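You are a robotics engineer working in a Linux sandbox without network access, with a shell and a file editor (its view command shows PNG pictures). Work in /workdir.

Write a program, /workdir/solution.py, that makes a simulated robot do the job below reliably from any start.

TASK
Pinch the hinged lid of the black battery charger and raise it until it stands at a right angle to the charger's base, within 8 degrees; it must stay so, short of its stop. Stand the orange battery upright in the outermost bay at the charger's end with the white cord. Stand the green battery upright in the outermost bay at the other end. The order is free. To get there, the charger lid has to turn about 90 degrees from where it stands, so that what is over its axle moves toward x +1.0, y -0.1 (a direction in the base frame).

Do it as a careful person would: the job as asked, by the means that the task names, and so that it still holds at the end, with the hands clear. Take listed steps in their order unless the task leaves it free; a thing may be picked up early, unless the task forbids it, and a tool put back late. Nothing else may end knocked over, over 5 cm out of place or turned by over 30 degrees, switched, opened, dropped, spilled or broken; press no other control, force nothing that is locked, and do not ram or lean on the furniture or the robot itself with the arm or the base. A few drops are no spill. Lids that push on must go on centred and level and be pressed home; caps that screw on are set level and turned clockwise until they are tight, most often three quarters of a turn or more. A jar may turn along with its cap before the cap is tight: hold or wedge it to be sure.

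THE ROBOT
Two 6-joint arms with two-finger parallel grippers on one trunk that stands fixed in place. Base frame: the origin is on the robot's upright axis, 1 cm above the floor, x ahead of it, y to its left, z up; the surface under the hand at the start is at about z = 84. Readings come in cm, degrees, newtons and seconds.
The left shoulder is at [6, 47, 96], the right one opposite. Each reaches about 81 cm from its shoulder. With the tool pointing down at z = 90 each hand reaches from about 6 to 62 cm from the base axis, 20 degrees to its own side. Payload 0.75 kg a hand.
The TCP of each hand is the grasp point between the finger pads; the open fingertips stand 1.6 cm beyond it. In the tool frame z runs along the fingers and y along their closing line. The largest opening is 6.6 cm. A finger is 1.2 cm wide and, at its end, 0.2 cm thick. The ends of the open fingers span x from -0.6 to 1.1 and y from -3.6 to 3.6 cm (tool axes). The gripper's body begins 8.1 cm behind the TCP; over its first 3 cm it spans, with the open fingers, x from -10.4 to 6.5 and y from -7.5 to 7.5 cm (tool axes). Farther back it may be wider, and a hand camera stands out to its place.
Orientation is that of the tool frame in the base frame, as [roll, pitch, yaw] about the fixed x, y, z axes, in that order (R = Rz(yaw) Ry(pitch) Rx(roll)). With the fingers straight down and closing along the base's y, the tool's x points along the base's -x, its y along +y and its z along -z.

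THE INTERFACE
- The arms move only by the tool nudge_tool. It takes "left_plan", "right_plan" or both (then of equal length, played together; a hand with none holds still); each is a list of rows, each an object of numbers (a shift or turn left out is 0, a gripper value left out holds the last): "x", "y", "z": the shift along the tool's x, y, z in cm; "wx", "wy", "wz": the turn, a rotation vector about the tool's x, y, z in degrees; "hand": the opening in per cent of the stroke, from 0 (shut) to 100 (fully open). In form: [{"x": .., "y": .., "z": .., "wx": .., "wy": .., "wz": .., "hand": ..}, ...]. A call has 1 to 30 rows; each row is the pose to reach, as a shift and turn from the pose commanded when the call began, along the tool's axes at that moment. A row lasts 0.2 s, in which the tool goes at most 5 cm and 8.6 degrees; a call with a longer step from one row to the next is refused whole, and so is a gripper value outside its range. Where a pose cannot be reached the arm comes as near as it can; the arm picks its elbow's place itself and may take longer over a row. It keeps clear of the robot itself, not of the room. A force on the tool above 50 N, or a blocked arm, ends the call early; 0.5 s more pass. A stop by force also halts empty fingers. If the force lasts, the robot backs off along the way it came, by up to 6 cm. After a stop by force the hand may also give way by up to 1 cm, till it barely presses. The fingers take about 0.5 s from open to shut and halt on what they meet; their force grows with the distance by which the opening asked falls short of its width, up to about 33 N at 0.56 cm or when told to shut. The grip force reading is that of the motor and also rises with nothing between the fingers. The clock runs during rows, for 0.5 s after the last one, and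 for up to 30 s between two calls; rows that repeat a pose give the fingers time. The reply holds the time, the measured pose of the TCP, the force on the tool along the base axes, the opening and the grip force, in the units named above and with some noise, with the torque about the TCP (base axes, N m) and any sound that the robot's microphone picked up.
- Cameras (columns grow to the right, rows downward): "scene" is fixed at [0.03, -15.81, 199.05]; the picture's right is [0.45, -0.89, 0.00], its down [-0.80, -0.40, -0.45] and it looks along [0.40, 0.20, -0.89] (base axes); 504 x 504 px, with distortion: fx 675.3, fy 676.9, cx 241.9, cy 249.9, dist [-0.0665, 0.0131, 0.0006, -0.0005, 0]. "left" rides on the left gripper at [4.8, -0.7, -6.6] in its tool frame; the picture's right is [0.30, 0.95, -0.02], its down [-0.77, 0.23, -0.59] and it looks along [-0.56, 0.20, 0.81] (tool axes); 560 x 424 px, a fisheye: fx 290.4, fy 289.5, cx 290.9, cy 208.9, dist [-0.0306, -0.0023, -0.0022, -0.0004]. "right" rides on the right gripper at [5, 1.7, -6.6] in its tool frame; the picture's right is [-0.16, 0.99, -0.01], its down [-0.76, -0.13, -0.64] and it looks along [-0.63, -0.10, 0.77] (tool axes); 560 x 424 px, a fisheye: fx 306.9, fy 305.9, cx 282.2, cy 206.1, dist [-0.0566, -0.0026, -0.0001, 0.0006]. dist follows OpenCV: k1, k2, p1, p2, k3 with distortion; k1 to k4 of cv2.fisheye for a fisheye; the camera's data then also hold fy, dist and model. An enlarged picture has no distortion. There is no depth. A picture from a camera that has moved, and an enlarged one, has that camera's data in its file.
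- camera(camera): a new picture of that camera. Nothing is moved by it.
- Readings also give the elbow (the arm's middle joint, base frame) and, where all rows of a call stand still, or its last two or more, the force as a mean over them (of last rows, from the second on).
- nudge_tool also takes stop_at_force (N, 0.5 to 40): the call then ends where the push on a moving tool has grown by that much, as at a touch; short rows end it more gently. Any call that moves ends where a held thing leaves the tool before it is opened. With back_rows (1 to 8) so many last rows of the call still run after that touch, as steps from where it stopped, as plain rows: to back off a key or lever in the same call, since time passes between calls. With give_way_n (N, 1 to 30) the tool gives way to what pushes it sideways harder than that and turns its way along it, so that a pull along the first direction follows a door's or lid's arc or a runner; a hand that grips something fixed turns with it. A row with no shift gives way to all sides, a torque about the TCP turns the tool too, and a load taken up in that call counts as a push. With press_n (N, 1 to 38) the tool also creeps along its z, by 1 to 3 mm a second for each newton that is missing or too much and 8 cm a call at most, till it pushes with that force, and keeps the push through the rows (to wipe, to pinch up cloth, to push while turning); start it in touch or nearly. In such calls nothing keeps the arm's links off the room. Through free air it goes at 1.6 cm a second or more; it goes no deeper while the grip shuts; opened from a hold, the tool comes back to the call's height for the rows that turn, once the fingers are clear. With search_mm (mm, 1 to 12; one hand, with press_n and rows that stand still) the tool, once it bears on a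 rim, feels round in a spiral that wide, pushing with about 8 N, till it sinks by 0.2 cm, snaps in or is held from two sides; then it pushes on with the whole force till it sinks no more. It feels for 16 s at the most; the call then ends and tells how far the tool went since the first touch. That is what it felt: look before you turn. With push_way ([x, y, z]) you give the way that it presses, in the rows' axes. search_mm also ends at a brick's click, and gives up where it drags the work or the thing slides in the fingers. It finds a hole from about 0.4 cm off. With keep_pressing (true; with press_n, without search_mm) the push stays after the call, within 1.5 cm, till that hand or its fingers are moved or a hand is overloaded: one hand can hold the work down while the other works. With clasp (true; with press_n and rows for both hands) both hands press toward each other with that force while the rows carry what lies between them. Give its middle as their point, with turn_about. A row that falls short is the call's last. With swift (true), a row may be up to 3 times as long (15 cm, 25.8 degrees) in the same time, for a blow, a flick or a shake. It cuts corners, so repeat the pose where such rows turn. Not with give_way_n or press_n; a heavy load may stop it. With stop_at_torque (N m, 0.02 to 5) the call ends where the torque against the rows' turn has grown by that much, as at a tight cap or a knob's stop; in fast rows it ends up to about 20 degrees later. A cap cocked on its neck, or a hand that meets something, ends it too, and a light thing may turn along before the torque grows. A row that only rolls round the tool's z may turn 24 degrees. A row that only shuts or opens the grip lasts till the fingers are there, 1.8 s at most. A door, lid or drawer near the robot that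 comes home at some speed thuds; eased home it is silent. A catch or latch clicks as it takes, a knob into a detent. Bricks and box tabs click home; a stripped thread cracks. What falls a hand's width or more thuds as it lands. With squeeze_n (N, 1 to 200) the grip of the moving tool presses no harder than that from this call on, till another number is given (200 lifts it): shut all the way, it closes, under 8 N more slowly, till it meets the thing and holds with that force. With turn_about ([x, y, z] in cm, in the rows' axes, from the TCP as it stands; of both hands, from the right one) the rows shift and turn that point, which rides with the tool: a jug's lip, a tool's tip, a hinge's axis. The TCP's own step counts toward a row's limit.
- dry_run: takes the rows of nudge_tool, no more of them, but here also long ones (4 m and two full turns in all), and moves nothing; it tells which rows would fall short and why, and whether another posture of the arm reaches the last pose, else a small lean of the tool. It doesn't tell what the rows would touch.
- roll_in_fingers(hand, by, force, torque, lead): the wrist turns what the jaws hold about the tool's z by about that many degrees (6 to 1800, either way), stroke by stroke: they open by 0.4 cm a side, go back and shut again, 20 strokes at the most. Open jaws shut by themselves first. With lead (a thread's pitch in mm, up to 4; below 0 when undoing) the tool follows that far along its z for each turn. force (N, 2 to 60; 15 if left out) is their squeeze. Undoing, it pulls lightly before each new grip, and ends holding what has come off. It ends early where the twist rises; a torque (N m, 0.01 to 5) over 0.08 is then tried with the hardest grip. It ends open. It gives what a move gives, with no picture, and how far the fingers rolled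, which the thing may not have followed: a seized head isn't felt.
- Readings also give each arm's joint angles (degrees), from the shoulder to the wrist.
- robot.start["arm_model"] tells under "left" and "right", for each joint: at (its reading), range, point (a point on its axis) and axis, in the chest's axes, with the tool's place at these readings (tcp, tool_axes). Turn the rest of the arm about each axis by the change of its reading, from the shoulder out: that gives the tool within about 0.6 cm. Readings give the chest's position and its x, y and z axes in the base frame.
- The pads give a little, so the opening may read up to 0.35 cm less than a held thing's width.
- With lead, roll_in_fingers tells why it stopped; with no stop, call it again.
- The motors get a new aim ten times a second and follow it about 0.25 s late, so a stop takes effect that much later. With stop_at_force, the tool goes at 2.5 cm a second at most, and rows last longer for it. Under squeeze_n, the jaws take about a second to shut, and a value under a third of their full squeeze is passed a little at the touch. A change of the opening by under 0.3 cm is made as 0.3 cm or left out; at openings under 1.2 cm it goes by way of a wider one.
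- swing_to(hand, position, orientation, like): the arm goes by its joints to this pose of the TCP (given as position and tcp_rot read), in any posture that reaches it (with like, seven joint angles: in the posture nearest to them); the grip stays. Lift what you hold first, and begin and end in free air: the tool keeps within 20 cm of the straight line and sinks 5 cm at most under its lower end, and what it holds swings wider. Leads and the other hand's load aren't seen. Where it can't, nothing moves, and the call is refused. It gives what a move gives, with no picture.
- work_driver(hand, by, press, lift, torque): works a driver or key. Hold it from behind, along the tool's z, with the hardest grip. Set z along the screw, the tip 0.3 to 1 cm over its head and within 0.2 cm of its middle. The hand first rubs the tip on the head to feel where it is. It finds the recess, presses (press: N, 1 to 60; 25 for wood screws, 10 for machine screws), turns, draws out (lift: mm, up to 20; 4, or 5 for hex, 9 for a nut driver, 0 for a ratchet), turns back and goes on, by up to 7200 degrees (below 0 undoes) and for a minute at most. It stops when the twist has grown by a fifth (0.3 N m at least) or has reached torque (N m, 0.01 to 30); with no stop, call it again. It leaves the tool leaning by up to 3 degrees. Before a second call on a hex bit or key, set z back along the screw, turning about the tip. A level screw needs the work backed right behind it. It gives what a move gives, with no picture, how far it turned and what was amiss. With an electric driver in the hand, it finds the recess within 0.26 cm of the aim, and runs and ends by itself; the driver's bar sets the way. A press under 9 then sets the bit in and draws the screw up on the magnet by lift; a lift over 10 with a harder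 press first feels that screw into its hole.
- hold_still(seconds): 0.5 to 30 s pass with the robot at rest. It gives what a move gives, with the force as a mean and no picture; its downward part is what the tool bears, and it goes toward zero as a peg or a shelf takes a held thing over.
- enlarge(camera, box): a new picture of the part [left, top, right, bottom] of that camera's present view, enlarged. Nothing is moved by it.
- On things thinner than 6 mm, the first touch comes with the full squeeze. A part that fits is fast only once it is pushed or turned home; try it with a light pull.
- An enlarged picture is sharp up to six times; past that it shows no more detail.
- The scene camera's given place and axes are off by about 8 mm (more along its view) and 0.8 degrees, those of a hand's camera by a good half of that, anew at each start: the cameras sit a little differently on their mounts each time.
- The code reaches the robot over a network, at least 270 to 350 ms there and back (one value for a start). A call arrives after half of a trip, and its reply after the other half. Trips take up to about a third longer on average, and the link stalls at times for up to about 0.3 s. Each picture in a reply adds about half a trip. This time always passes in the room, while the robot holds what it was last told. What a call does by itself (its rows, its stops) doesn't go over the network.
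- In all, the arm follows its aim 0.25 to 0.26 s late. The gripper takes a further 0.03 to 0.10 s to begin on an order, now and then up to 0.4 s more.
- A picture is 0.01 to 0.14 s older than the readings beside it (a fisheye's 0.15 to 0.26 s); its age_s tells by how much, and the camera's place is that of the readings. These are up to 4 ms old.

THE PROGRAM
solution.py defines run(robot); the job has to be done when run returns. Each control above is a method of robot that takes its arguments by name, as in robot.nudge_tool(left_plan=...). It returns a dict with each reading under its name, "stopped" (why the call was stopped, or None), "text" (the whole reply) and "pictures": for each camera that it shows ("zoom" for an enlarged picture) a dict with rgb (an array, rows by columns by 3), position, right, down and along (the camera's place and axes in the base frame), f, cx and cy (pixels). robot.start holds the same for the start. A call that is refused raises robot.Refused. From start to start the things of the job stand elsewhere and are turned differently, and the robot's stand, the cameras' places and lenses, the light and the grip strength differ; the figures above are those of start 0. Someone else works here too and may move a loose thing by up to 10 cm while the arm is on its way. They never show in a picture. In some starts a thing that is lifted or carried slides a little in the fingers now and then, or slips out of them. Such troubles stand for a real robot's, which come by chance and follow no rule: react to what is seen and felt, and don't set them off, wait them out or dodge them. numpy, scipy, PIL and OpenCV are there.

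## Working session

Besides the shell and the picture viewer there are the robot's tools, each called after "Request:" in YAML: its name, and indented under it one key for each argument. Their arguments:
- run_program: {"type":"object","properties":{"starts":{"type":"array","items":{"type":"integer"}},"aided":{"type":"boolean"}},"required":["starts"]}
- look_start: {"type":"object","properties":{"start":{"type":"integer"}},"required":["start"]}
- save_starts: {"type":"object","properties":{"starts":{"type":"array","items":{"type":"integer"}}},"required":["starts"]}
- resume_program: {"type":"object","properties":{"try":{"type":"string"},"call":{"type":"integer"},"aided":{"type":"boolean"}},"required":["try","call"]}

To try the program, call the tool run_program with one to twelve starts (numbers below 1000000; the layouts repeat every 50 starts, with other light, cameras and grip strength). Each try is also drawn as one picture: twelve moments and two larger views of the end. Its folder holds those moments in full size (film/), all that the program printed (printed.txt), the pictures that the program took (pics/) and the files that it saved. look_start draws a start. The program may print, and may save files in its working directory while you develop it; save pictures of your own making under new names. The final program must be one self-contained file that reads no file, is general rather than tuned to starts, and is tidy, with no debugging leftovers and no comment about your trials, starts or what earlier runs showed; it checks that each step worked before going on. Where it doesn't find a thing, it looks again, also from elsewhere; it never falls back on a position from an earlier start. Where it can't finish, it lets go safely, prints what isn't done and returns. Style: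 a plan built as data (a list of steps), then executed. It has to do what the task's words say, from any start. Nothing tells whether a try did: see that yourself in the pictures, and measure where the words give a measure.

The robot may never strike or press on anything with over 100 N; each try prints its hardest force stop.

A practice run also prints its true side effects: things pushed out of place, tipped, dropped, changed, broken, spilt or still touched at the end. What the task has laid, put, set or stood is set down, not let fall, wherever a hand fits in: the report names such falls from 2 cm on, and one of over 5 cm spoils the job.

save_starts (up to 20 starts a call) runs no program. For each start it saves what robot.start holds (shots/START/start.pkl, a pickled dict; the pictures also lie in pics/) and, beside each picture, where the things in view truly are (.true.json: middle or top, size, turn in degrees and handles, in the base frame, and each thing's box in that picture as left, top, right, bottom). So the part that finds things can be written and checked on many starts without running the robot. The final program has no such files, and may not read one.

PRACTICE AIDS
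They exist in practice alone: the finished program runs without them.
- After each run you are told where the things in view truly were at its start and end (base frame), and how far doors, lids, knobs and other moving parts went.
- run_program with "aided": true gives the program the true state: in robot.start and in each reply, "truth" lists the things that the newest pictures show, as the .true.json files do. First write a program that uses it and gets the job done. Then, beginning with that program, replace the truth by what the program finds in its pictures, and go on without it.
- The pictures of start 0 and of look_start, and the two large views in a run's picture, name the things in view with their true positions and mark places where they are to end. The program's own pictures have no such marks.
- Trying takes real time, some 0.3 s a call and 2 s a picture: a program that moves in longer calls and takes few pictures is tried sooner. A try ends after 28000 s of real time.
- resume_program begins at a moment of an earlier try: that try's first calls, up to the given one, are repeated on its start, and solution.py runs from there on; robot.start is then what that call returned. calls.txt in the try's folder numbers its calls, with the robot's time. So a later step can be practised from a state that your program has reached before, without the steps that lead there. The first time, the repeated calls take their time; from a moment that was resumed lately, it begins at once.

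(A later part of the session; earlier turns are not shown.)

```bash
cd /workdir && cat dev/vis.py dev/hand.py dev/find.py
```

```text
"""Raises a charger's lid to a right angle and stands two batteries in its outer bays.

The arms' readings are too coarse for the job, so edge models of the charger, the batteries and
the fingers are fitted to the cameras' pictures, and the hands are steered by what these show.
The plan stands at the end of this file. Lengths are in cm, angles in degrees, and poses are
4 x 4 matrices, in the base frame unless told otherwise.
"""

from collections import Counter, namedtuple
from contextlib import suppress
from itertools import product

import cv2
import numpy as np
from scipy.spatial import ConvexHull
from scipy.spatial.transform import Rotation

# ---------------------------------------------------------------- geometry

EX, EY, EZ = np.eye(3)


def unit(v):
    v = np.asarray(v, float)
    return v / (np.linalg.norm(v, axis=-1, keepdims=True) + 1e-12)


def norm(v):
    return float(np.linalg.norm(v))


def turn(vector):
    """Rotation matrix of a rotation vector in degrees."""
    return Rotation.from_rotvec(vector, degrees=True).as_matrix()


def turn_vector(matrix):
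    return Rotation.from_matrix(matrix[:3, :3]).as_rotvec(degrees=True)


def angle(a, b):
    return float(np.degrees(np.arctan2(norm(np.cross(a, b)), np.dot(a, b))))


def turn_onto(a, b):
    """The least rotation that takes direction a to direction b."""
    return turn(unit(np.cross(a, b)) * angle(a, b))


def frame(place=(0, 0, 0), axes=None):
    pose = np.eye(4)
    pose[:3, 3] = place
    if axes is not None:
        pose[:3, :3] = axes
    return pose


def inv(pose):
    return frame(-pose[:3, :3].T @ pose[:3, 3], pose[:3, :3].T)


def apply(pose, points):
    return np.asarray(points, float) @ pose[:3, :3].T + pose[:3, 3]


def about(point, matrix):
    """The motion that turns space by a rotation matrix about a point."""
    point = np.asarray(point, float)
    return frame(point - matrix @ point, matrix)


# ---------------------------------------------------------------- shapes

def corners(low, high):
    return np.array([[x, y, z] for x in (low[0], high[0]) for y in (low[1], high[1])
                     for z in (low[2], high[2])], float)


def grid(low, high, spacing):
    return np.array(list(product(*(np.arange(a, b + 0.01, spacing) for a, b in zip(low, high)))))


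class Solid:
    """A convex body that can hide edges."""

    def __init__(self, points):
        self.points = np.asarray(points, float)
        self.planes = np.unique(ConvexHull(self.points).equations.round(5), axis=0)

    def moved(self, pose):
        return Solid(apply(pose, self.points))

    def distance(self, points):
        """A lower bound of the distance to the nearest of the points."""
        return (points @ self.planes[:, :3].T + self.planes[:, 3]).max(1).min()

    def wire(self):
        """Points along the body's edges."""
        faces = ConvexHull(self.points).simplices
        edges = np.unique(np.sort(np.vstack([faces[:, :2], faces[:, 1:], faces[:, ::2]])), axis=0)
        return np.vstack([np.linspace(a, b, int(norm(a - b) / 1.5) + 2)
                          for a, b in self.points[edges]])

    def hides(self, points, eye, margin=0.0):
        """Which of the points the body, grown by margin, hides from eye."""
        way = unit(eye - points) @ self.planes[:, :3].T
        room = margin - self.planes[:, 3] - points @ self.planes[:, :3].T
        reach = room / np.where(np.abs(way) < 1e-9, 1e-9, way)
        enters = np.where(way <= -1e-9, reach, -np.inf).max(1)
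        leaves = np.where(way > -1e-9, reach, np.inf).min(1)
        return (leaves > np.maximum(enters, 0.45)) & (enters < np.linalg.norm(eye - points, axis=1))


class Shape:
    """Points on the edges of a thing.

    A row holds the point, the edge's direction, the normals of the two faces that meet
    there, the radius to which the edge is rounded, and a weight.
    """

    SPACING = 0.25

    def __init__(self):
        self.rows = np.zeros((0, 14))
        self.solids = []

    def add(self, points, along, face_a, face_b, radius=0.0, weight=1.0):
        parts = np.broadcast_arrays(points, along, face_a, face_b)
        extra = np.tile([radius, weight], (len(points), 1))
        self.rows = np.vstack([self.rows, np.hstack([*parts, extra])])

    def edge(self, start, end, face_a, face_b, radius=0.0, weight=1.0):
        start, span = np.asarray(start, float), np.subtract(end, start)
        count = max(2, int(norm(span) / self.SPACING))
        points = start + np.outer((np.arange(count) + 0.5) / count, span)
        self.add(points, unit(span), face_a, face_b, radius, weight)

    def box(self, low, high, radius, weight=1.0):
        low, high = np.minimum(low, high), np.maximum(low, high)
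        middle, half = (low + high) / 2, (high - low) / 2
        self.solids.append(Solid(corners(low, high)))
        for along, one, two in ((EX, EY, EZ), (EY, EZ, EX), (EZ, EX, EY)):
            for a in (one, -one):
                for b in (two, -two):
                    centre, arm = middle + (a + b) * (half - radius), along * (half - 0.2)
                    self.edge(centre - arm, centre + arm, a, b, radius, weight)

    def tube(self, start, end, radius, weight=1.0):
        for side in (radius, -radius):
            self.edge(start, end, 0 * EX, 0 * EX, side, weight)

    def ring(self, centre, radius, face, count=16, weight=1.0):
        phase = np.arange(count) * 2 * np.pi / count
        out = np.outer(np.cos(phase), EX) + np.outer(np.sin(phase), EY)
        self.add(centre + radius * out, np.cross(EZ, out), out, out if face is None else face,
                 0.0, weight)

    def join(self, other, pose):
        rows = other.rows.copy()
        rows[:, :12] = (rows[:, :12].reshape(-1, 3) @ pose[:3, :3].T).reshape(-1, 12)
        rows[:, :3] += pose[:3, 3]
        self.rows = np.vstack([self.rows, rows])
        self.solids += [solid.moved(pose) for solid in other.solids]
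        return self

    def outline(self, eye):
        """The edge points that show from eye, with their directions and weights."""
        point, along, a, b = (self.rows[:, k:k + 3] for k in (0, 3, 6, 9))
        radius, weight = self.rows[:, 12:13], self.rows[:, 13]
        sight = eye - point
        sees_a, sees_b = (sight * a).sum(1) > 0, (sight * b).sum(1) > 0
        rim = unit(np.cross(along, sight))
        rim[(rim * (a + b)).sum(1) < 0] *= -1
        crease = sees_a & sees_b
        point = point + radius * np.where(crease[:, None], unit(a + b), rim)
        weight = np.where(crease & (radius[:, 0] > 0), 0.5 * weight, weight)
        shown = sees_a | sees_b | ~a.any(1)
        for solid in self.solids:
            shown[shown] = ~solid.hides(point[shown], eye)
        return point[shown], along[shown], weight[shown]


# The charger's frame: origin under its middle, x toward the hinge, y along the row of bays.
DECK, BAY_FLOOR, BAYS = 3.0, 1.2, (-3.6, -1.2, 1.2, 3.6)
HINGE = np.array([3.75, 0.0, 7.2])
HANDLE = np.array([-3.4, 0.0, 7.2])
MIDDLE = np.array([0.0, 0.0, DECK])
LAMPS = np.array([[-2.44, 4.2, DECK], [-2.44, -4.2, DECK]])


def base_shape():
    shape = Shape()
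    shape.box((-3.72, -5.45, 0.0), (3.72, 5.45, BAY_FLOOR), 0.25, 0.5)
    for side in (1, -1):
        shape.box((0.8 * side, -5.5, BAY_FLOOR), (3.75 * side, 5.5, DECK), 0.17)
        shape.box((2.55, 4.3 * side, DECK - 0.4), (3.75, 5.5 * side, 6.85), 0.14)
    for y in (-4.8, -2.4, 0.0, 2.4, 4.8):
        shape.box((-0.8, y - 0.4, BAY_FLOOR), (0.8, y + 0.4, DECK), 0.08)
    for lamp in LAMPS:
        shape.ring(lamp + 0.02 * EZ, 0.39, None, weight=2.0)
    return shape


def lid_shape():
    shape = Shape()
    shape.box((-1.2, -5.5, 6.9), (3.75, 5.5, 7.5), 0.12)
    shape.tube(HANDLE - 1.3 * EY, HANDLE + 1.3 * EY, 0.3)
    for y in (2.2, -2.2):
        shape.tube((-2.5, y, HANDLE[2]), (-1.4, y, HANDLE[2]), 0.3)
    return shape


def lid_turn(degrees):
    return about(HINGE, turn(degrees * EY))


def charger_shape(lid):
    """The charger with its lid at an angle, or with None its base alone."""
    return base_shape() if lid is None else base_shape().join(lid_shape(), lid_turn(lid))


# A battery's frame: origin in the middle of its flat end, z toward the cap.
RADIUS, SLEEVE, LENGTH = 0.72, 3.65, 4.87


def battery_shape():
    shape = Shape()
    shape.tube(0.15 * EZ, SLEEVE * EZ, RADIUS)
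    shape.tube(SLEEVE * EZ, (LENGTH - 0.1) * EZ, RADIUS - 0.03, 0.7)
    shape.ring(0.06 * EZ, RADIUS - 0.05, None, 24)
    shape.ring(SLEEVE * EZ, RADIUS - 0.03, None, 24)
    shape.ring(LENGTH * EZ, RADIUS - 0.06, EZ, 24, 0.7)
    return shape


def battery_wire(length=LENGTH):
    rings = Shape()
    for height in np.linspace(0, length, 4):
        rings.ring(height * EZ, RADIUS, None)
    return rings.rows[:, :3]


def finger_shape(gap):
    """The outline of the fingers' ends as the hand's own camera sees it, in the tool frame."""
    shape = Shape()
    edges = (((0.8, 0.0, 1.65), (-0.13, -0.03, 1.58), 4.0),
             ((-0.13, -0.03, 1.58), (-1.58, 0.36, -2.5), 1.0),
             ((0.8, 0.16, 1.65), (1.69, 1.82, -2.5), 1.0))
    for side in (1, -1):
        for *ends, weight in edges:
            start, end = (np.array(ends) + gap / 2 * EY) * [1, side, 1]
            shape.edge(start, end, 0 * EX, 0 * EX, weight=weight)
    return shape


def hand_solids(gap):
    """Four solids for the fingers, then three for the gripper's body, in the tool frame."""
    wedge = np.array([[0.8, 0, 1.65], [-0.13, 0, 1.6], [0.8, 0.16, 1.65], [-0.13, 0.16, 1.6],
                      [2, 0.45, -3.9], [2, 2.4, -3.9], [-2.1, 0.45, -3.9], [-2.1, 2.4, -3.9]])
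    root = np.vstack([wedge[4:], corners((-2.7, 0.55, -6.2), (2.9, 2.5, -4.7)),
                      corners((-2.7, 0.6, -8.1), (1.5, 2.5, -8.0))])
    fingers = [(part + gap / 2 * EY) * [1, side, 1] for part in (wedge, root) for side in (1, -1)]
    body = [corners((-3, -7.5, -13), (3, 7.5, -8.1)), corners((-10.4, -2.8, -14), (-2, 2.8, -8.1)),
            corners((-3.5, -3.5, -23), (3.5, 3.5, -12))]
    return [Solid(points) for points in fingers + body]


# ---------------------------------------------------------------- pictures

class Picture:
    """A picture, its lens, the camera's pose as read, and the solids that block its view."""

    def __init__(self, data):
        self.rgb = np.ascontiguousarray(data["rgb"], np.uint8)
        self.size = np.array(self.rgb.shape[1::-1])
        self.pose = frame(data["position"], Rotation.from_matrix(
            np.column_stack([data["right"], data["down"], data["along"]])).as_matrix())
        self.focal = np.array([data["f"], data.get("fy", data["f"])], float)
        self.centre = np.array([data["cx"], data["cy"]], float)
        self.lens, self.dist = data.get("model"), np.asarray(data.get("dist", []), float)
        self.log = cv2.GaussianBlur(np.log(self.rgb.astype(np.float32) + 12), (0, 0), 0.9)
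        self.blockers = []

    def project(self, points):
        """Pixels of points that are given in the camera's frame."""
        x, y, z = np.moveaxis(np.asarray(points, float), -1, 0)
        k = self.dist
        if self.lens == "fisheye":
            off = np.hypot(x, y) + 1e-12
            theta = np.arctan2(off, z)
            scale = theta * np.polyval([*k[::-1], 1], theta ** 2) / off
            u, v = x * scale, y * scale
        else:
            u, v = x / np.maximum(z, 1e-3), y / np.maximum(z, 1e-3)
            if k.size:
                r2 = np.minimum(u * u + v * v, 1.0)
                scale = np.polyval([k[4], k[1], k[0], 1], r2)
                u, v = (u * scale + 2 * k[2] * u * v + k[3] * (r2 + 2 * u * u),
                        v * scale + 2 * k[3] * u * v + k[2] * (r2 + 2 * v * v))
        return np.stack([u, v], -1) * self.focal + self.centre

    def rays(self, pixels):
        flat = ((np.asarray(pixels, float) - self.centre) / self.focal).reshape(-1, 1, 2)
        if self.lens == "fisheye":
            flat = cv2.fisheye.undistortPoints(flat, np.eye(3), self.dist)
        elif self.dist.size:
            flat = cv2.undistortPoints(flat, np.eye(3), self.dist)
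        return unit(np.column_stack([flat[:, 0], np.ones(len(flat))]))

    def seen_at(self, pixel, height):
        """The point at that height that shows in a pixel."""
        eye, ray = self.pose[:3, 3], self.pose[:3, :3] @ self.rays(pixel)[0]
        return eye + ray * (height - eye[2]) / min(ray[2], -0.05)

    def block(self, solids, pose, margin):
        self.blockers = self.blockers + [(solid.moved(inv(self.pose) @ pose), margin)
                                         for solid in solids]

    def shows(self, points, border=4):
        """Which of the points, given in the camera's frame, are in view."""
        pixels = self.project(points)
        shown = ((pixels > border) & (pixels < self.size - 1 - border)).all(1) & (points[:, 2] > 1)
        for solid, margin in self.blockers:
            shown &= ~solid.hides(points, np.zeros(3), margin)
        return shown

    def values(self, image, pose, points):
        """What an image made from the picture holds at those points of a thing that show."""
        points = apply(inv(self.pose) @ pose, points)
        columns, rows = self.project(points[self.shows(points)]).round().astype(int).T
        return image[rows, columns] if len(rows) else np.zeros(1)

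    def trace(self, view, points, along):
        """Pixels and unit normals of the edge points of a shape at that pose in the camera."""
        pixels = self.project(apply(view, points))
        tangent = unit(self.project(apply(view, points + 0.01 * along)) - pixels)
        return pixels, tangent[:, ::-1] * [1, -1]


def sample(image, pixels):
    return cv2.remap(image, np.asarray(pixels, np.float32), None, cv2.INTER_CUBIC,
                     borderMode=cv2.BORDER_REPLICATE)


def edge_field(image, floor):
    """Edge directions as doubled-angle complex numbers, near unit length on clear edges."""
    slope = (cv2.Sobel(image, cv2.CV_32F, 1, 0) + 1j * cv2.Sobel(image, cv2.CV_32F, 0, 1)) / 8
    return (slope ** 2).sum(2) / ((np.abs(slope) ** 2).sum(2) + floor ** 2)


def find_edges(image, pixels, normals, span):
    """For each pixel, the offset to the best edge along its normal, and that edge's contrast."""
    step = max(0.5, span / 12)
    count = int(span / step) + 2
    offsets = step * np.arange(-count, count + 1)
    line = pixels[:, None] + offsets[:, None] * normals[:, None]
    beside = (normals[:, ::-1] * [1, -1])[:, None]
    profile = sum(sample(image, line + k * beside) for k in (-1.5, 0, 1.5)) / 3
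    contrast = np.linalg.norm(profile[:, 2:] - profile[:, :-2], axis=2) / (2 * step)
    offsets = offsets[2:-2]
    left, here, right = contrast[:, :-2], contrast[:, 1:-1], contrast[:, 2:]
    peaks = np.where((here >= left) & (here > right), here, 0)
    best = (peaks / (peaks + 0.12) * np.exp(-0.5 * (offsets / span) ** 2)).argmax(1)
    at = np.arange(len(best)), best
    refine = 0.5 * (right - left)[at] / np.maximum((2 * here - left - right)[at], 1e-6)
    return offsets[best] + step * np.clip(refine, -0.5, 0.5), peaks[at]


# ---------------------------------------------------------------- fitting shapes to pictures

def shifted(pose, change, pivot):
    """A pose changed by a shift and a turn about pivot, both in its own axes."""
    return pose @ frame(change[:3]) @ about(pivot, turn(change[3:]))


def visible_outline(picture, shape, pose):
    """The part of a shape's outline that a picture shows, with the shape at pose in the camera."""
    point, along, weight = shape.outline(inv(pose)[:3, 3])
    shown = picture.shows(apply(pose, point))
    return point[shown], along[shown], weight[shown]


class Fit:
    """Fits a shape's pose to the edges in one or more pictures.

    spread tells how far off the expected pose may be: three shifts, and three turns about pivot.
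    """

    POLISH = (0.2, 0.15, 0.12, 0.1, 0.08, 0.08, 0.08)

    def __init__(self, shape, pictures, pose, spread, pivot):
        self.shape, self.pose = shape, pose
        self.views = [(picture, inv(picture.pose) @ pose) for picture in pictures]
        self.spread, self.pivot = np.asarray(spread, float) + 1e-6, np.asarray(pivot, float)
        self.expected = sum(visible_outline(picture, shape, view)[2].sum()
                            for picture, view in self.views)

    def scale(self, picture, pose):
        """Pixels per cm."""
        return picture.focal[0] / norm(apply(pose, self.pivot))

    def match(self, change, span):
        """Edge offsets in cm, their derivatives by the change, contrasts and weights."""
        found = [(np.zeros(0), np.zeros((0, 6)), np.zeros(0), np.zeros(0))]
        for picture, expected in self.views:
            pose = shifted(expected, change, self.pivot)
            point, along, weight = visible_outline(picture, self.shape, pose)
            if len(point) < 4:
                continue
            scale = self.scale(picture, pose)
            pixels, normals = picture.trace(pose, point, along)
            offset, contrast = find_edges(picture.log, pixels, normals, max(1.5, span * scale))
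            slopes = [((picture.project(apply(shifted(expected, change + step, self.pivot), point))
                        - pixels) * normals).sum(1) for step in 1e-3 * np.eye(6)]
            found.append((offset / scale, np.column_stack(slopes) * 1e3 / scale, contrast, weight))
        return [np.concatenate(part) for part in zip(*found)]

    def refine(self, change, spans):
        """Returns the improved change and the share of the outline that is seen."""
        for span in spans:
            offset, slopes, contrast, weight = self.match(change, span)
            clear = contrast ** 2 / (contrast ** 2 + 0.05 ** 2)
            step, width = np.zeros(6), 0.35 * span
            for _ in range(6):
                close = 1 / (1 + ((offset - slopes @ step) / width) ** 2)
                weighed = slopes.T * (weight * clear * close / (3 * width) ** 2)
                step = np.linalg.solve(weighed @ slopes + np.diag(self.spread ** -2),
                                       weighed @ offset - change * self.spread ** -2)
            change = change + step
        hit = np.exp(-0.5 * ((offset - slopes @ step) / (0.45 * span)) ** 2)
        whole = max(weight.sum(), 0.7 * self.expected) + 3
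        return change, float((weight * clear * hit).sum() / whole)

    def guesses(self, count, cell, around=np.zeros(6), share=1.0):
        """Slides the outline, as seen from various places, over the first view; best first."""
        picture, expected = self.views[0]
        scale = self.scale(picture, expected)
        shrink = min(1.0, 1 / (cell * scale))
        small = cv2.resize(picture.log, None, fx=shrink, fy=shrink, interpolation=cv2.INTER_AREA)
        reach = int(2.5 * share * self.spread[:3].max() * scale * shrink) + 2
        field = np.pad(edge_field(cv2.GaussianBlur(small, (0, 0), 0.6), 0.1), reach + 1)
        windows = np.lib.stride_tricks.sliding_window_view(field, (2 * reach + 1,) * 2)
        first = shifted(expected, around, self.pivot)
        middle = apply(first, self.pivot)
        point, along, weight = self.shape.outline(inv(first)[:3, 3])
        every = slice(None, None, 1 + len(point) // 250)
        point, along, weight = point[every], along[every], weight[every]
        dice, found = np.random.default_rng(0), []
        for k in range(count):
            change = around + dice.normal(size=6) * share * self.spread * (k > 0)
            pose = shifted(expected, change, self.pivot)
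            pose = frame(axes=turn_onto(apply(pose, self.pivot), middle)) @ pose
            shown = picture.shows(apply(pose, point))
            pixels, normals = picture.trace(pose, point[shown], along[shown])
            u, v = np.floor((pixels + 0.5) * shrink).astype(int).T + 1
            want = (weight[shown] * (normals @ [1, -1j]) ** 2).astype(field.dtype)
            score = np.tensordot(want, windows[v, u], 1).real / weight.sum()
            slide = np.array(np.unravel_index(score.argmax(), score.shape)[::-1]) - reach
            there = picture.rays(picture.project(middle) + slide / shrink)[0]
            step = inv(expected) @ frame(axes=turn_onto(middle, there)) @ pose
            shift = apply(step, self.pivot) - self.pivot
            found.append((score.max(), np.r_[shift, turn_vector(step)]))
        return sorted(found, key=lambda item: -item[0])

    def best(self, changes, spans):
        fits = [self.refine(change, spans) for change in changes]
        return max(fits, key=lambda fit: fit[1] - 0.002 * norm(fit[0] / self.spread) ** 2)

    def search(self, count=200, keep=12, cell=0.18):
        """The pose that fits best, and the share of the outline that supports it."""
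        change = np.zeros(6)
        for share, size, spans in ((1.0, 1.4 * cell, (0.5, 0.3, 0.2, 0.12)),
                                   (0.4, cell, (0.2, 0.12))):
            guesses = [guess for _, guess in self.guesses(count, size, change, share)[:keep]]
            change, _ = self.best([change] + guesses, spans)
        change, support = self.refine(change, self.POLISH)
        return shifted(self.pose, change, self.pivot), support


# ---------------------------------------------------------------- finding things

# Where the first search looks; the cameras then tell the true places and heights.
AREA_X, AREA_Y, ROUGH_TABLE = (16, 68), (-42, 42), 85.0

# How far off the charger's expected pose may be, and how many guesses are made and kept for it.
ROUGH, NEAR, FINE = (3, 3, 3, 4.5, 4.5, 4.5), (1, 1, 1, 2.5, 2.5, 3.5), (0.3, 0.3, 0.3, 1, 1, 1)
EFFORT = {ROUGH: (400, 12), NEAR: (200, 10), FINE: (60, 4)}

FAIR_SUPPORT, SURE_SUPPORT = 0.43, 0.58
TINT_LIMITS = {"orange": (0.42, 0.56), "green": (0.18, 0.35)}
SLEEVE_WIRE = battery_wire(SLEEVE)


def in_area(point):
    return AREA_X[0] < point[0] < AREA_X[1] and AREA_Y[0] < point[1] < AREA_Y[1]


def heading(way):
    return float(np.degrees(np.arctan2(way[1], way[0])))


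def levelled(picture, charger):
    """A charger's pose, set level on the table along the camera's line of sight."""
    pixel = picture.project(apply(inv(picture.pose) @ charger, MIDDLE))
    return frame(picture.seen_at(pixel, ROUGH_TABLE + DECK) - MIDDLE,
                 turn(heading(charger[:3, 0]) * EZ))


def charger_candidates(picture, shape):
    """Poses at which the charger's outline meets edges of a wide picture; best first."""
    found = []
    for x, y in product(range(AREA_X[0] + 10, AREA_X[1], 11), range(AREA_Y[0] + 9, AREA_Y[1], 11)):
        guess = frame((x, y, ROUGH_TABLE))
        if picture.shows(apply(inv(picture.pose) @ guess, [MIDDLE]))[0]:
            fit = Fit(shape, [picture], guess, (3, 3, 0.5, 2, 2, 12), MIDDLE)
            score, change = fit.guesses(40, 0.3)[0]
            found.append((score, levelled(picture, shifted(guess, change, MIDDLE))))
    return [pose for _, pose in sorted(found, key=lambda item: -item[0])]


def lid_angle(pictures, charger):
    """The angle between the charger's base and its lid, each fitted by itself."""
    fit = Fit(lid_shape(), pictures, charger, (0, 0, 0, 0, 200, 0), HINGE)
    for k, (picture, view) in enumerate(fit.views):
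        base = Fit(base_shape(), [picture], charger, NEAR, MIDDLE)
        fit.views[k] = picture, shifted(view, base.refine(np.zeros(6), Fit.POLISH)[0], MIDDLE)
    return float(fit.best(np.outer(range(0, 105, 4), np.eye(6)[4]), (0.3, 0.2, 0.15))[0][4])


def fit_charger(picture, expected, lid, spread):
    """The charger's pose and support. If need be, searches wider and takes the lid as seen."""
    pose = expected
    for trial in (spread, ROUGH, NEAR):
        pose, support = Fit(charger_shape(lid), [picture], expected if trial == ROUGH else pose,
                            trial, MIDDLE).search(*EFFORT[trial])
        if support > FAIR_SUPPORT:
            break
        if trial == ROUGH and lid is not None:
            lid = lid_angle([picture], pose)
    return pose, support


def cord_cover(picture, charger, side):
    """How much white lies across one black end face of the charger."""
    face = grid((-1, 5.5 * side, 1.5), (3.4, 5.5 * side, 2.7), 0.1)
    white = picture.values(picture.log.min(2), charger, face)
    return float(np.clip(2 * (white - np.percentile(white, 35) - 0.3), 0, 1).mean())


def tint(picture, colour):
    """How strongly each pixel has the battery's colour."""
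    red, green, blue = np.moveaxis(picture.log, 2, 0)
    if colour == "orange":
        return np.minimum(red - green, 1.5 * (green - blue))
    return np.minimum(green - red + 0.2, green - blue - 0.1)


def least_tint(pictures, charger, colour):
    """The tint that a sleeve needs to stand out from the table."""
    front = grid((-10, -6, 0), (-5, 6, 0), 0.5)
    table = max(np.median(picture.values(tint(picture, colour), charger, front))
                for picture in pictures)
    return float(np.clip(table + 0.15, *TINT_LIMITS[colour]))


def sleeve_tint(picture, battery, colour, up_to=SLEEVE - 0.3):
    """The tint seen where a battery at that pose has its sleeve."""
    eye = heading(apply(inv(battery), picture.pose[:3, 3]))
    line = grid((RADIUS, 0, 0.3), (RADIUS, 0, up_to), 0.2)
    level = tint(picture, colour)
    return max(np.median(picture.values(level, battery, line @ turn((eye + aside) * EZ).T))
               for aside in (-33, 0, 33))


def lying(middle, bearing):
    """The pose of a battery on its side, its cap toward bearing and its x pointing down."""
    return frame(middle, turn(bearing * EZ) @ turn(90 * EY)) @ frame(-SLEEVE / 2 * EZ)


def stands(battery):
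    return battery[2, 2] > 0.7


def at_rest(battery):
    """A battery's measured pose, made exactly upright or level about its sleeve's end."""
    axes = np.eye(3) if stands(battery) else lying(0 * EZ, heading(battery[:3, 2]))[:3, :3]
    return frame(apply(battery, SLEEVE * EZ), axes) @ frame(-SLEEVE * EZ)


def overlap(picture, patch, battery):
    """How well a convex patch of a picture agrees with a battery's sleeve, from 0 to 1."""
    view = inv(picture.pose) @ battery
    facing = (SLEEVE_WIRE[:, :2] * unit(inv(view)[:3, 3] - SLEEVE_WIRE)[:, :2]).sum(1) > -0.1
    sleeve = cv2.convexHull(picture.project(apply(view, SLEEVE_WIRE[facing])).astype(np.float32))
    common = cv2.intersectConvexConvex(patch, sleeve)[0]
    return common / (cv2.contourArea(patch) + cv2.contourArea(sleeve) - common + 1e-6)


def colour_patches(picture, colour, height):
    """The convex outlines, middles and strengths of battery-sized patches of a colour."""
    level = tint(picture, colour)
    ground = max(np.median(level), TINT_LIMITS[colour][0] - 0.18)
    for threshold in np.arange(ground, level.max(), 0.08):
        outlines, _ = cv2.findContours(np.uint8(level > threshold), cv2.RETR_LIST,
                                       cv2.CHAIN_APPROX_SIMPLE)
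        for outline in sorted(outlines, key=cv2.contourArea)[-25:]:
            patch = cv2.convexHull(outline).astype(np.float32)
            moments = cv2.moments(patch)
            if cv2.contourArea(outline) < max(15, 0.5 * moments["m00"]):
                continue
            pixel = np.array([moments["m10"], moments["m01"]]) / moments["m00"]
            place = picture.seen_at(pixel, height)
            area = moments["m00"] * (norm(place - picture.pose[:3, 3]) / picture.focal[0]) ** 2
            if 0.7 < area < 10 and in_area(place):
                yield patch, pixel, np.clip(level[int(pixel[1]), int(pixel[0])] - ground, 0, 0.35)


def resting_places(picture, pixel, charger, height):
    """The points at that height over the table or the charger's deck that show in a pixel."""
    low, high = (picture.seen_at(pixel, charger[2, 3] + floor + height) for floor in (0, DECK))
    return [low, high] if (abs(apply(inv(charger), high)[:2]) < (4.3, 6.0)).all() else [low]


def battery_guesses(picture, colour, charger):
    """Standing and lying poses that agree with a patch of the colour; best first."""
    eye, found = picture.pose[:3, 3], []
    for patch, pixel, strength in colour_patches(picture, colour, charger[2, 3] + 1.5):
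        poses = [frame(middle + 0.3 * unit((middle - eye) * [1, 1, 0]) - SLEEVE / 2 * EZ)
                 for middle in resting_places(picture, pixel, charger, SLEEVE / 2)]
        poses += [lying(middle, bearing)
                  for middle in resting_places(picture, pixel, charger, RADIUS)
                  for bearing in range(0, 360, 12)]
        found += [(overlap(picture, patch, pose) + strength, patch, pose) for pose in poses]
    return [guess[1:] for guess in sorted(found, key=lambda guess: -guess[0]) if guess[0] > 0.65]


def distinct(guesses, count, degrees):
    """The first few guesses that differ from each other in place, or by that much in direction."""
    def differ(a, b):
        return norm(apply(a - b, SLEEVE / 2 * EZ)) > 3 or angle(a[:3, 2], b[:3, 2]) > degrees

    kept = []
    for patch, pose in guesses:
        if len(kept) < count and all(differ(pose, known) for _, known in kept):
            kept.append((patch, pose))
    return kept


def batteries_in(picture, colour, charger, least):
    """Scores from 0 to 1 and poses of what may be the battery in an enlarged picture."""
    for patch, guess in distinct(battery_guesses(picture, colour, charger), 6, 40):
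        pose, support = Fit(battery_shape(), [picture], guess, (0.4, 0.4, 0.4, 4, 4, 0),
                            LENGTH / 2 * EZ).search(40, 4, 0.1)
        agreement = overlap(picture, patch, pose)
        if support > 0.42 and agreement > 0.6 and sleeve_tint(picture, pose, colour) > least:
            yield (support + agreement) / 2, at_rest(pose)
```

```bash
cd /workdir && cat dev/arm.py dev/plan.py
```

```text
# ---------------------------------------------------------------- arms

class Trouble(Exception):
    """A step did not go as expected."""


def attitude(yaw, pitch):
    """Tool axes with a level closing line, the fingers pitched up from straight down toward yaw."""
    return turn(yaw * EZ) @ turn((180 - pitch) * EY)


def raised(pose, height):
    return frame(height * EZ) @ pose


class Arm:
    """One arm with its camera.

    Poses are true ones as far as known: offset and skew lead there from the tool's pose as read.
    lag is how far each joint rests from its command after moving in its + and its - direction.
    held is a gripped battery's pose in the tool frame, and trail the way it has been carried.
    """

    STROKE = 6.6
    LAG = np.array([[-0.25, 0.1, 0.0, -0.1, -0.1, -0.2], [0.25, 2.3, 0.75, 0.1, 0.25, 0.2]])
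    LAG_RANGE = np.array([0.5, 1.5, 1.0, 1.0, 1.0, 1.0])

    def __init__(self, robot, name, readings):
        self.robot, self.name, self.readings = robot, name, readings
        model = robot.start["arm_model"][name]
        chain = np.array([model["point"][1], model["point"][3], model["point"][5], model["tcp"]])
        self.shoulder = chain[0] + robot.start["chest position"]
        self.upper, self.fore, self.hand = np.linalg.norm(np.diff(chain, axis=0), axis=1)
        self.limits = (np.delete(model["range"], 2, axis=0) + [3, -3]).T
        self.side = np.sign(self.shoulder[1])
        self.home = frame((27, 32 * self.side, 107), attitude(-25 * self.side, 0))
        self.lens = Picture(robot.start["pictures"][name])
        self.aim = self.read_pose
        self.mount, self.mount_support = inv(self.aim) @ self.lens.pose, 0.4
        self.offset, self.skew = np.zeros(3), np.eye(3)
        self.lag = self.LAG.copy()
        self.held, self.trail = None, []

    @property
    def read_pose(self):
        axes = Rotation.from_euler("xyz", self.readings[self.name + "_tcp_rot"], degrees=True)
        return frame(self.readings[self.name + "_position"], axes.as_matrix())

    @property
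    def pose(self):
        return self.as_true(self.read_pose)

    @property
    def gap(self):
        return self.readings[self.name + "_finger_gap"]

    def as_true(self, pose):
        return frame(pose[:3, 3] + self.offset, pose[:3, :3] @ self.skew)

    def as_read(self, pose):
        return frame(pose[:3, 3] - self.offset, pose[:3, :3] @ self.skew.T)

    def is_at(self, pose):
        """Takes note of the tool's true pose."""
        self.offset = (pose - self.read_pose)[:3, 3]
        self.skew = self.read_pose[:3, :3].T @ pose[:3, :3]

    def joints(self, pose):
        """The six joint angles, elbow up, that give a pose as read."""
        wrist = apply(pose, -self.hand * EZ) - self.shoulder
        bend = np.arccos(np.clip((wrist @ wrist - self.upper ** 2 - self.fore ** 2)
                                 / (2 * self.upper * self.fore), -1, 0.99))
        lean = np.arctan2(norm(wrist[:2]), wrist[2]) - np.arctan2(
            self.fore * np.sin(bend), self.upper + self.fore * np.cos(bend))
        waist = np.arctan2(wrist[1], wrist[0])
        fore = Rotation.from_euler("ZY", [waist, lean + bend]).as_matrix()
        m = fore.T @ pose[:3, :3]
        return np.degrees([waist, lean, bend, np.arctan2(m[1, 2], m[0, 2]),
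                           np.arccos(np.clip(m[2, 2], -1, 1)), np.arctan2(m[2, 1], -m[2, 0])])

    def pose_of(self, joints):
        upper = turn(joints[0] * EZ) @ turn(joints[1] * EY)
        fore = upper @ turn(joints[2] * EY)
        tool = fore @ Rotation.from_euler("ZYZ", joints[3:], degrees=True).as_matrix()
        return frame(self.shoulder + self.upper * upper[:, 2] + self.fore * fore[:, 2]
                     + self.hand * tool[:, 2], tool)

    def slack(self, poses):
        """How far, in cm or the like, the poses stay inside what the arm does well."""
        poses = [self.as_read(pose) for pose in poses]
        stretch = max(norm(apply(pose, -self.hand * EZ) - self.shoulder) for pose in poses)
        wrist = np.array([self.joints(pose)[3:] for pose in poses])
        return min(self.upper + self.fore - 1 - stretch, (wrist[:, 1].min() - 12) / 4,
                   ([170, 122, 158] - np.abs(wrist)).min() / 4)

    def solids(self, gap):
        camera = Solid(corners((-1.4, -1.4, -2.6), (1.4, 1.4, 0)))
        return hand_solids(gap) + [camera.moved(self.mount)]

    def way_down(self, point):
        """How a point that rides with the tool moves while the shoulder alone lowers it by 1 cm."""
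        out = (point - self.offset - self.shoulder) * [1, 1, 0]
        return out * (point - self.offset - self.shoulder)[2] / (out @ out) - EZ

    def facing(self, eye, target):
        """The pose with the camera at eye and the target in view between the fingertips."""
        axes = attitude(heading(target - eye), angle(target - eye, -EZ) - 25)
        return frame(eye - axes @ self.mount[:3, 3], axes)

    def note(self, reply, aim):
        self.readings.update(reply)
        self.aim = self.read_pose if reply["stopped"] else aim
        if reply["stopped"]:
            raise Trouble(f"the {self.name} arm was stopped: {reply['stopped']}")

    def send(self, aims, gap=None, **options):
        """Commands the poses one after the other, each as a row."""
        for first in range(0, len(aims), 30):
            batch, rows = aims[first:first + 30], []
            for aim in batch:
                step = inv(self.aim) @ aim
                rows.append(dict(zip(("x", "y", "z", "wx", "wy", "wz"),
                                     map(float, [*step[:3, 3], *turn_vector(step)]))))
                if gap is not None:
                    rows[-1]["hand"] = min(100.0, 100 * gap / self.STROKE)
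            self.note(self.robot.nudge_tool(**{self.name + "_plan": rows}, **options), batch[-1])

    def follow(self, poses, gap=None, learn=0.7):
        """Goes through the poses, leading each joint by its lag, and learns from where it ends."""
        last = self.joints(self.read_pose)
        lag, way, aims = last - self.joints(self.aim), np.zeros(6), []
        for pose in poses:
            wanted = np.clip(self.joints(self.as_read(pose)), *self.limits)
            moves = np.abs(wanted - last) > [0.02, 0.08, 0.04, 0.08, 0.05, 0.2]
            way = np.where(moves, np.sign(wanted - last), way)
            last = np.where(moves, wanted, last)
            lag = np.where(way > 0, self.lag[0], np.where(way < 0, self.lag[1], lag))
            aims += between(aims[-1] if aims else self.aim, self.pose_of(last - lag), 4.8, 8.3)
        self.send(aims, gap)
        miss = self.joints(self.read_pose) - last
        self.lag += learn * miss * np.array([way > 0, way < 0])
        self.lag = np.clip(self.lag, self.LAG - self.LAG_RANGE, self.LAG + self.LAG_RANGE)

    def move(self, goal, step=3.0, gap=None, learn=0.7):
        """A straight move that eases into its end."""
        *poses, _ = [self.pose] + between(self.pose, goal, step, 2.3 * step)
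        self.follow(poses[1:] + between(poses[-1], goal, step / 3, step), gap, learn)

    def carry(self, poses):
        for pose in poses:
            self.move(pose, 1.3)
            self.trail.append(self.read_pose)

    def settle(self, goal, within=0.12, tries=4):
        for _ in range(tries):
            if norm((goal - self.pose)[:3, 3]) < within:
                break
            self.move(goal, 1.0)

    def push(self, way, step=0.4):
        """Shifts the command itself, with no lead for friction."""
        self.send(between(self.aim, frame(way) @ self.aim, step, 1) + [frame(way) @ self.aim])

    def grip(self, gap, squeeze=200):
        self.send([self.aim] * 3, gap, squeeze_n=squeeze)

    def release(self):
        """Opens a little, draws back gently, and then opens wide."""
        self.held = None
        self.grip(self.gap + 1.2)
        self.move(raised(backed(self.pose, 2.5), 2), 0.7)
        self.move(raised(backed(self.pose, 6), 5), gap=self.STROKE)

    def swing_home(self):
        if self.pose[2, 3] < self.home[2, 3] - 3 or self.gap < self.STROKE - 0.3:
            self.move(raised(self.pose, max((self.home - self.pose)[2, 3], 0)), gap=self.STROKE)
        angles = Rotation.from_matrix(self.home[:3, :3]).as_euler("xyz", degrees=True)
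        self.note(self.robot.swing_to(hand=self.name, position=self.home[:3, 3].tolist(),
                                      orientation=angles.tolist()), self.home)

    def calibrate(self):
        """Finds where the camera truly sits, by how it sees the fingers, unless that is known."""
        if self.mount_support > 0.8:
            return
        picture = self.look()
        picture.blockers = []
        tool, support = Fit(finger_shape(self.gap), [picture], self.pose,
                            (0.5, 0.5, 0.5, 0.4, 0.4, 0.4), 0 * EZ).search(30, 8, 0.1)
        if support > self.mount_support:
            self.mount, self.mount_support = inv(tool) @ picture.pose, support

    def look(self, point=None, radius=None):
        """The hand camera's whole view, or an enlarged one of the surroundings of a point."""
        if point is None:
            picture = Picture(self.robot.camera(camera=self.name)["pictures"][self.name])
        else:
            picture = enlarged(self.robot, self.name, self.lens,
                               apply(inv(self.pose @ self.mount), point), radius)
        picture.pose = self.pose @ self.mount
        picture.block(hand_solids(self.gap)[:4], self.pose, 0.08)
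        return picture


class SceneCamera:
    def __init__(self, robot):
        self.robot, self.lens = robot, Picture(robot.start["pictures"]["scene"])

    def look(self, point=None, radius=None):
        if point is None:
            return Picture(self.robot.camera(camera="scene")["pictures"]["scene"])
        return enlarged(self.robot, "scene", self.lens, apply(inv(self.lens.pose), point), radius)


def partway(start, end, part):
    spin = turn(turn_vector(inv(start) @ end) * part)
    return frame(start[:3, 3] + (end - start)[:3, 3] * part, start[:3, :3] @ spin)


def between(start, end, step, degrees):
    """Evenly spaced poses after start, up to and including end."""
    motion = inv(start) @ end
    count = int(max(norm(motion[:3, 3]) / step, norm(turn_vector(motion)) / degrees)) + 1
    return [partway(start, end, part) for part in np.arange(1, count + 1) / count]


def through(poses, step, degrees):
    """The poses with others filled in between them."""
    return poses[:1] + [pose for pair in zip(poses, poses[1:])
                        for pose in between(*pair, step, degrees)]


def enlarged(robot, camera, lens, point, radius):
    half = np.clip(np.arctan(radius / norm(point)) * lens.focal[0], 42, 150)
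    middle = np.clip(lens.project(point), half, lens.size - half)
    box = [int(value) for value in (*(middle - half), *(middle + half))]
    return Picture(robot.enlarge(camera=camera, box=box)["pictures"]["zoom"])


# ---------------------------------------------------------------- choosing grips

def wire(solids):
    return np.vstack([solid.wire() for solid in solids])


def room(solids, poses, points):
    """The least distance between points and solids that pass through the poses."""
    points = np.vstack([apply(inv(pose), points) for pose in poses])
    return min(solid.distance(points) for solid in solids) if len(points) else 10.0


def risk(*margins):
    """A cost that rises steeply as any of the margins shrinks."""
    return float(np.exp(-1.5 * np.array(margins)).sum())


def cheapest(options):
    return min(options, key=lambda option: option[0])


def backed(pose, distance):
    return pose @ frame(-distance * EZ)


def pinch_pose(arm, pitch, lean, lid):
    """The tool pinching the lid's handle, in the charger's frame."""
    axes = attitude(0, pitch) @ turn(lean * arm.side * EX) @ turn(-90 * arm.side * EZ)
    return frame(apply(lid_turn(lid), HANDLE), axes) @ frame((-0.3, 0, -0.55))


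def steadying_pose(arm, yaw, pitch, back):
    """The tool with its fingertips on the front of the deck, or on its way there."""
    tips = (-2.5, 3.0 * arm.side, DECK + 0.25 * back)
    return frame(tips, attitude(-yaw * arm.side, pitch)) @ frame((-0.8, 0, -1.65 - back))


def choose_lid_grips(arms, charger, cord_side, obstacles):
    """Which hand lifts and which steadies, and at what angles; obstacles in the charger's frame."""
    swept = np.vstack([apply(lid_turn(lid), wire(lid_shape().solids)) for lid in range(0, 91, 15)])
    options = []
    for lifter, holder in (arms, arms[::-1]):
        lifting, holding, lifts, holds = lifter.solids(2.2), holder.solids(0), [], []
        for angles in product((35, 42, 50), (20, 30, 40)):
            poses = [backed(pinch_pose(lifter, *angles, lid), back)
                     for lid, back in ((0, 6), (0, 0), (30, 0), (60, 0), (90, 0), (90, 5))]
            cost = risk(lifter.slack(charger @ poses), room(lifting, poses, obstacles))
            lifts.append((cost, angles, np.vstack([apply(pose, wire(lifting)) for pose in poses])))
        for angles in product((45, 60, 75), (40, 47, 55)):
            poses = [steadying_pose(holder, *angles, back) for back in (0, 3, 6)]
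            cost = risk(holder.slack(charger @ poses), room(holding, poses, obstacles),
                        room(holding, poses, swept) + 1.2, 1.0 if holder.side == cord_side else 3.0)
            holds.append((cost, angles, poses[:1]))
        for (lift_cost, lift, points), (hold_cost, hold, poses) in product(lifts, holds):
            cost = lift_cost + hold_cost + risk(room(holding, poses, points))
            options.append((cost + 0.002 * (lift[1] + hold[1]), lifter, lift, holder, hold))
    return cheapest(options)[1:]


GRIP_HEIGHT, CARRY_HEIGHT, HOVER = 3.3, 2.9, 1.2
GRIP_POINT = frame(GRIP_HEIGHT * EZ)
FINGERTIP = np.array([[0.8, 0, 1.65], [-0.13, 0, 1.6]])
BATTERY = Solid(battery_wire())

# One move of a battery: the tool's pose in the battery's frame, the width between the fingers,
# the tool's poses on the way, and whether that way ends upright in front of the bay.
Transfer = namedtuple("Transfer", "cost arm grip width way to_bay")


def standing_grip(yaw, pitch):
    return frame(GRIP_HEIGHT * EZ, attitude(yaw, pitch)) @ frame((-0.2, 0, -0.75))


def lying_grip(axes, along):
    """The tool holding a lying battery, its fingertips just clear of what the battery lies on."""
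    deepest = ((FINGERTIP - 0.25 * EX) @ axes[0]).max()
    return frame(along * EZ, axes) @ frame((-0.25, 0, (RADIUS - 0.18 - deepest) / axes[0, 2]))


def outward(arm, pose):
    return heading(pose[:3, 3] - arm.shoulder)


def strain(arm, poses):
    return risk(arm.slack(through(poses, 6, 15)))


class TransferPlanner:
    """Chooses how to bring a battery to its bay, among obstacles that are sets of points."""

    def __init__(self, arms, charger, bay, obstacles):
        self.arms, self.charger, self.obstacles = arms, charger, obstacles
        self.table = charger[2, 3]
        self.bay = frame(bay[:3, 3])
        self.front = frame(apply(bay, (-6.3, 0, DECK + HOVER - BAY_FLOOR)))
        self.steep = []
        for arm, pitch, aside in product(arms, (59, 65), (-32, 32)):
            grip = lying_grip(attitude(0, pitch), GRIP_HEIGHT)
            put = frame(axes=turn((outward(arm, bay) + aside) * EZ)) @ grip
            cost = self.grip_cost(arm, 2.4, raised(self.bay, 0.6) @ put)
            self.steep.append((cost, arm, grip, aside))

    def crowding(self, arm, gap, poses):
        """The risk that the hand touches the table or an obstacle at these poses."""
        solids = arm.solids(gap)
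        body = np.vstack([solid.points for solid in solids[2:]])
        lowest = min(apply(pose, body)[:, 2].min() for pose in poses)
        return risk(lowest - self.table - 1.2,
                    *(room(solids, poses, points) + 0.5 for points in self.obstacles))

    def grip_cost(self, arm, gap, tool):
        poses = [backed(tool, 4), tool, raised(tool, 3)]
        return risk(arm.slack(poses)) + self.crowding(arm, gap, poses)

    def best_yaw(self, arm, battery, pitch, gap):
        """The cost and the yaw of the best way round for a hand to hold an upright battery."""
        ahead = outward(arm, battery)
        return cheapest((self.grip_cost(arm, gap, battery @ standing_grip(ahead + aside, pitch))
                         + (aside / 100) ** 2, ahead + aside) for aside in range(-45, 46, 9))

    def route(self, start, end):
        """The battery's poses on a level way round the obstacles, then up or down to the end."""
        level, options = raised(end, (start - end)[2, 3]), []
        for detour in grid((-8, -8, 0), (8, 8, 0), 4):
            via = frame(detour) @ partway(start, level, 0.5)
            rooms = [room([BATTERY], [pose], np.vstack(self.obstacles))
                     for pose in through([start, via, level], 1, 15)]
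            length = norm((via - start)[:, 3]) + norm((level - via)[:, 3])
            options.append((risk(*rooms) + length / 50, via))
        return [start, cheapest(options)[1], level, end]

    def to_bay(self, cost, arm, grip, poses, yaw):
        poses = poses[:-1] + self.route(poses[-1], self.front @ frame(axes=turn(yaw * EZ)))
        return Transfer(cost, arm, grip, 2 * RADIUS, [pose @ grip for pose in poses], True)

    def liftings(self, battery):
        """Ways to take up a standing battery."""
        floor = battery[2, 3] - self.table
        lifted = raised(battery, DECK + HOVER - floor if floor > 0.8 else CARRY_HEIGHT)
        for arm, pitch in product(self.arms, (22, 30, 38, 46)):
            pick_cost, pick = self.best_yaw(arm, battery, pitch, 4.0)
            put_cost, put = self.best_yaw(arm, raised(self.bay, 0.6), pitch, 2.4)
            grip = standing_grip(pick, pitch)
            reach = norm(battery[:3, 3] - arm.shoulder) + norm(self.bay[:3, 3] - arm.shoulder)
            cost = (pick_cost + put_cost + ((pitch - 33) / 60) ** 2 + reach / 100
                    + strain(arm, [lifted @ grip, self.front @ standing_grip(put, pitch)]))
            yield cost, arm, grip, [lifted], put - pick

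    def uprightings(self, battery):
        """Ways to take up a lying battery and turn it upright in the air."""
        point, bearing = (battery @ GRIP_POINT)[:3, 3], heading(battery[:3, 2])
        for put_cost, arm, grip, aside in self.steep:
            yaw = outward(arm, battery) + aside
            stages = (1.5, bearing, 90), (4, bearing, 50), (4, yaw, 50), (5.3, yaw, 0)
            poses = [frame(point + rise * EZ, turn(way * EZ) @ turn(tilt * EY)) @ inv(GRIP_POINT)
                     for rise, way, tilt in stages]
            tools = [pose @ grip for pose in [battery] + poses]
            cost = put_cost + strain(arm, tools)
            cost += self.crowding(arm, 3.0, through(tools, 9, 30)) if cost < 3 else 3
            yield cost, arm, grip, poses, outward(arm, self.bay) + aside

    def relaying(self, battery):
        """The best way to lay a lying battery elsewhere, so that it can be turned upright there."""
        sides = [(attitude(0, pitch) @ turn(spin * EZ), 2 * RADIUS)
                 for pitch, spin in product((55, 70, 90, 110, 125), (0, 180))]
        ends = [(attitude(lean, 90) @ turn(spin * EZ), LENGTH)
                for lean, spin in product((-35, -20, 0, 20, 35), (90, -90))]
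        grips = []
        for arm, (axes, width) in product(self.arms, sides + ends):
            grip = lying_grip(axes, LENGTH / 2)
            cost = self.grip_cost(arm, width + 1.6, battery @ grip) + width / 30
            grips.append((cost, arm, grip, width))
        places = [lying(apply(self.charger, (-13, y, RADIUS)), bearing)
                  for y, bearing in product((-18, -10, 10, 18), range(0, 360, 30))]
        places = [(cheapest(self.uprightings(place))[0], place) for place in places]
        lifted, options = raised(battery, HOVER), []
        for (cost, arm, grip, width), (place_cost, place) in product(
                sorted(grips, key=lambda option: option[0])[:4], places):
            cost += strain(arm, [lifted @ grip, place @ grip]) + norm((place - lifted)[:, 3]) / 100
            options.append((cost + 2 * place_cost, arm, grip, width, place))
        cost, arm, grip, width, place = cheapest(options)
        way = [pose @ grip for pose in self.route(lifted, place)]
        return Transfer(cost, arm, grip, width, way, False)

    def plan(self, battery, tries):
        """The best transfer; an arm counts for less the more tries it has had."""
        def best(options):
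            return cheapest((cost + min(0.1 * tries[arm] ** 2, 0.8), arm, *rest)
                            for cost, arm, *rest in options)

        if stands(battery):
            return self.to_bay(*best(self.liftings(battery)))
        direct = best(self.uprightings(battery))
        return self.to_bay(*direct) if direct[0] < 0.8 else self.relaying(battery)
```

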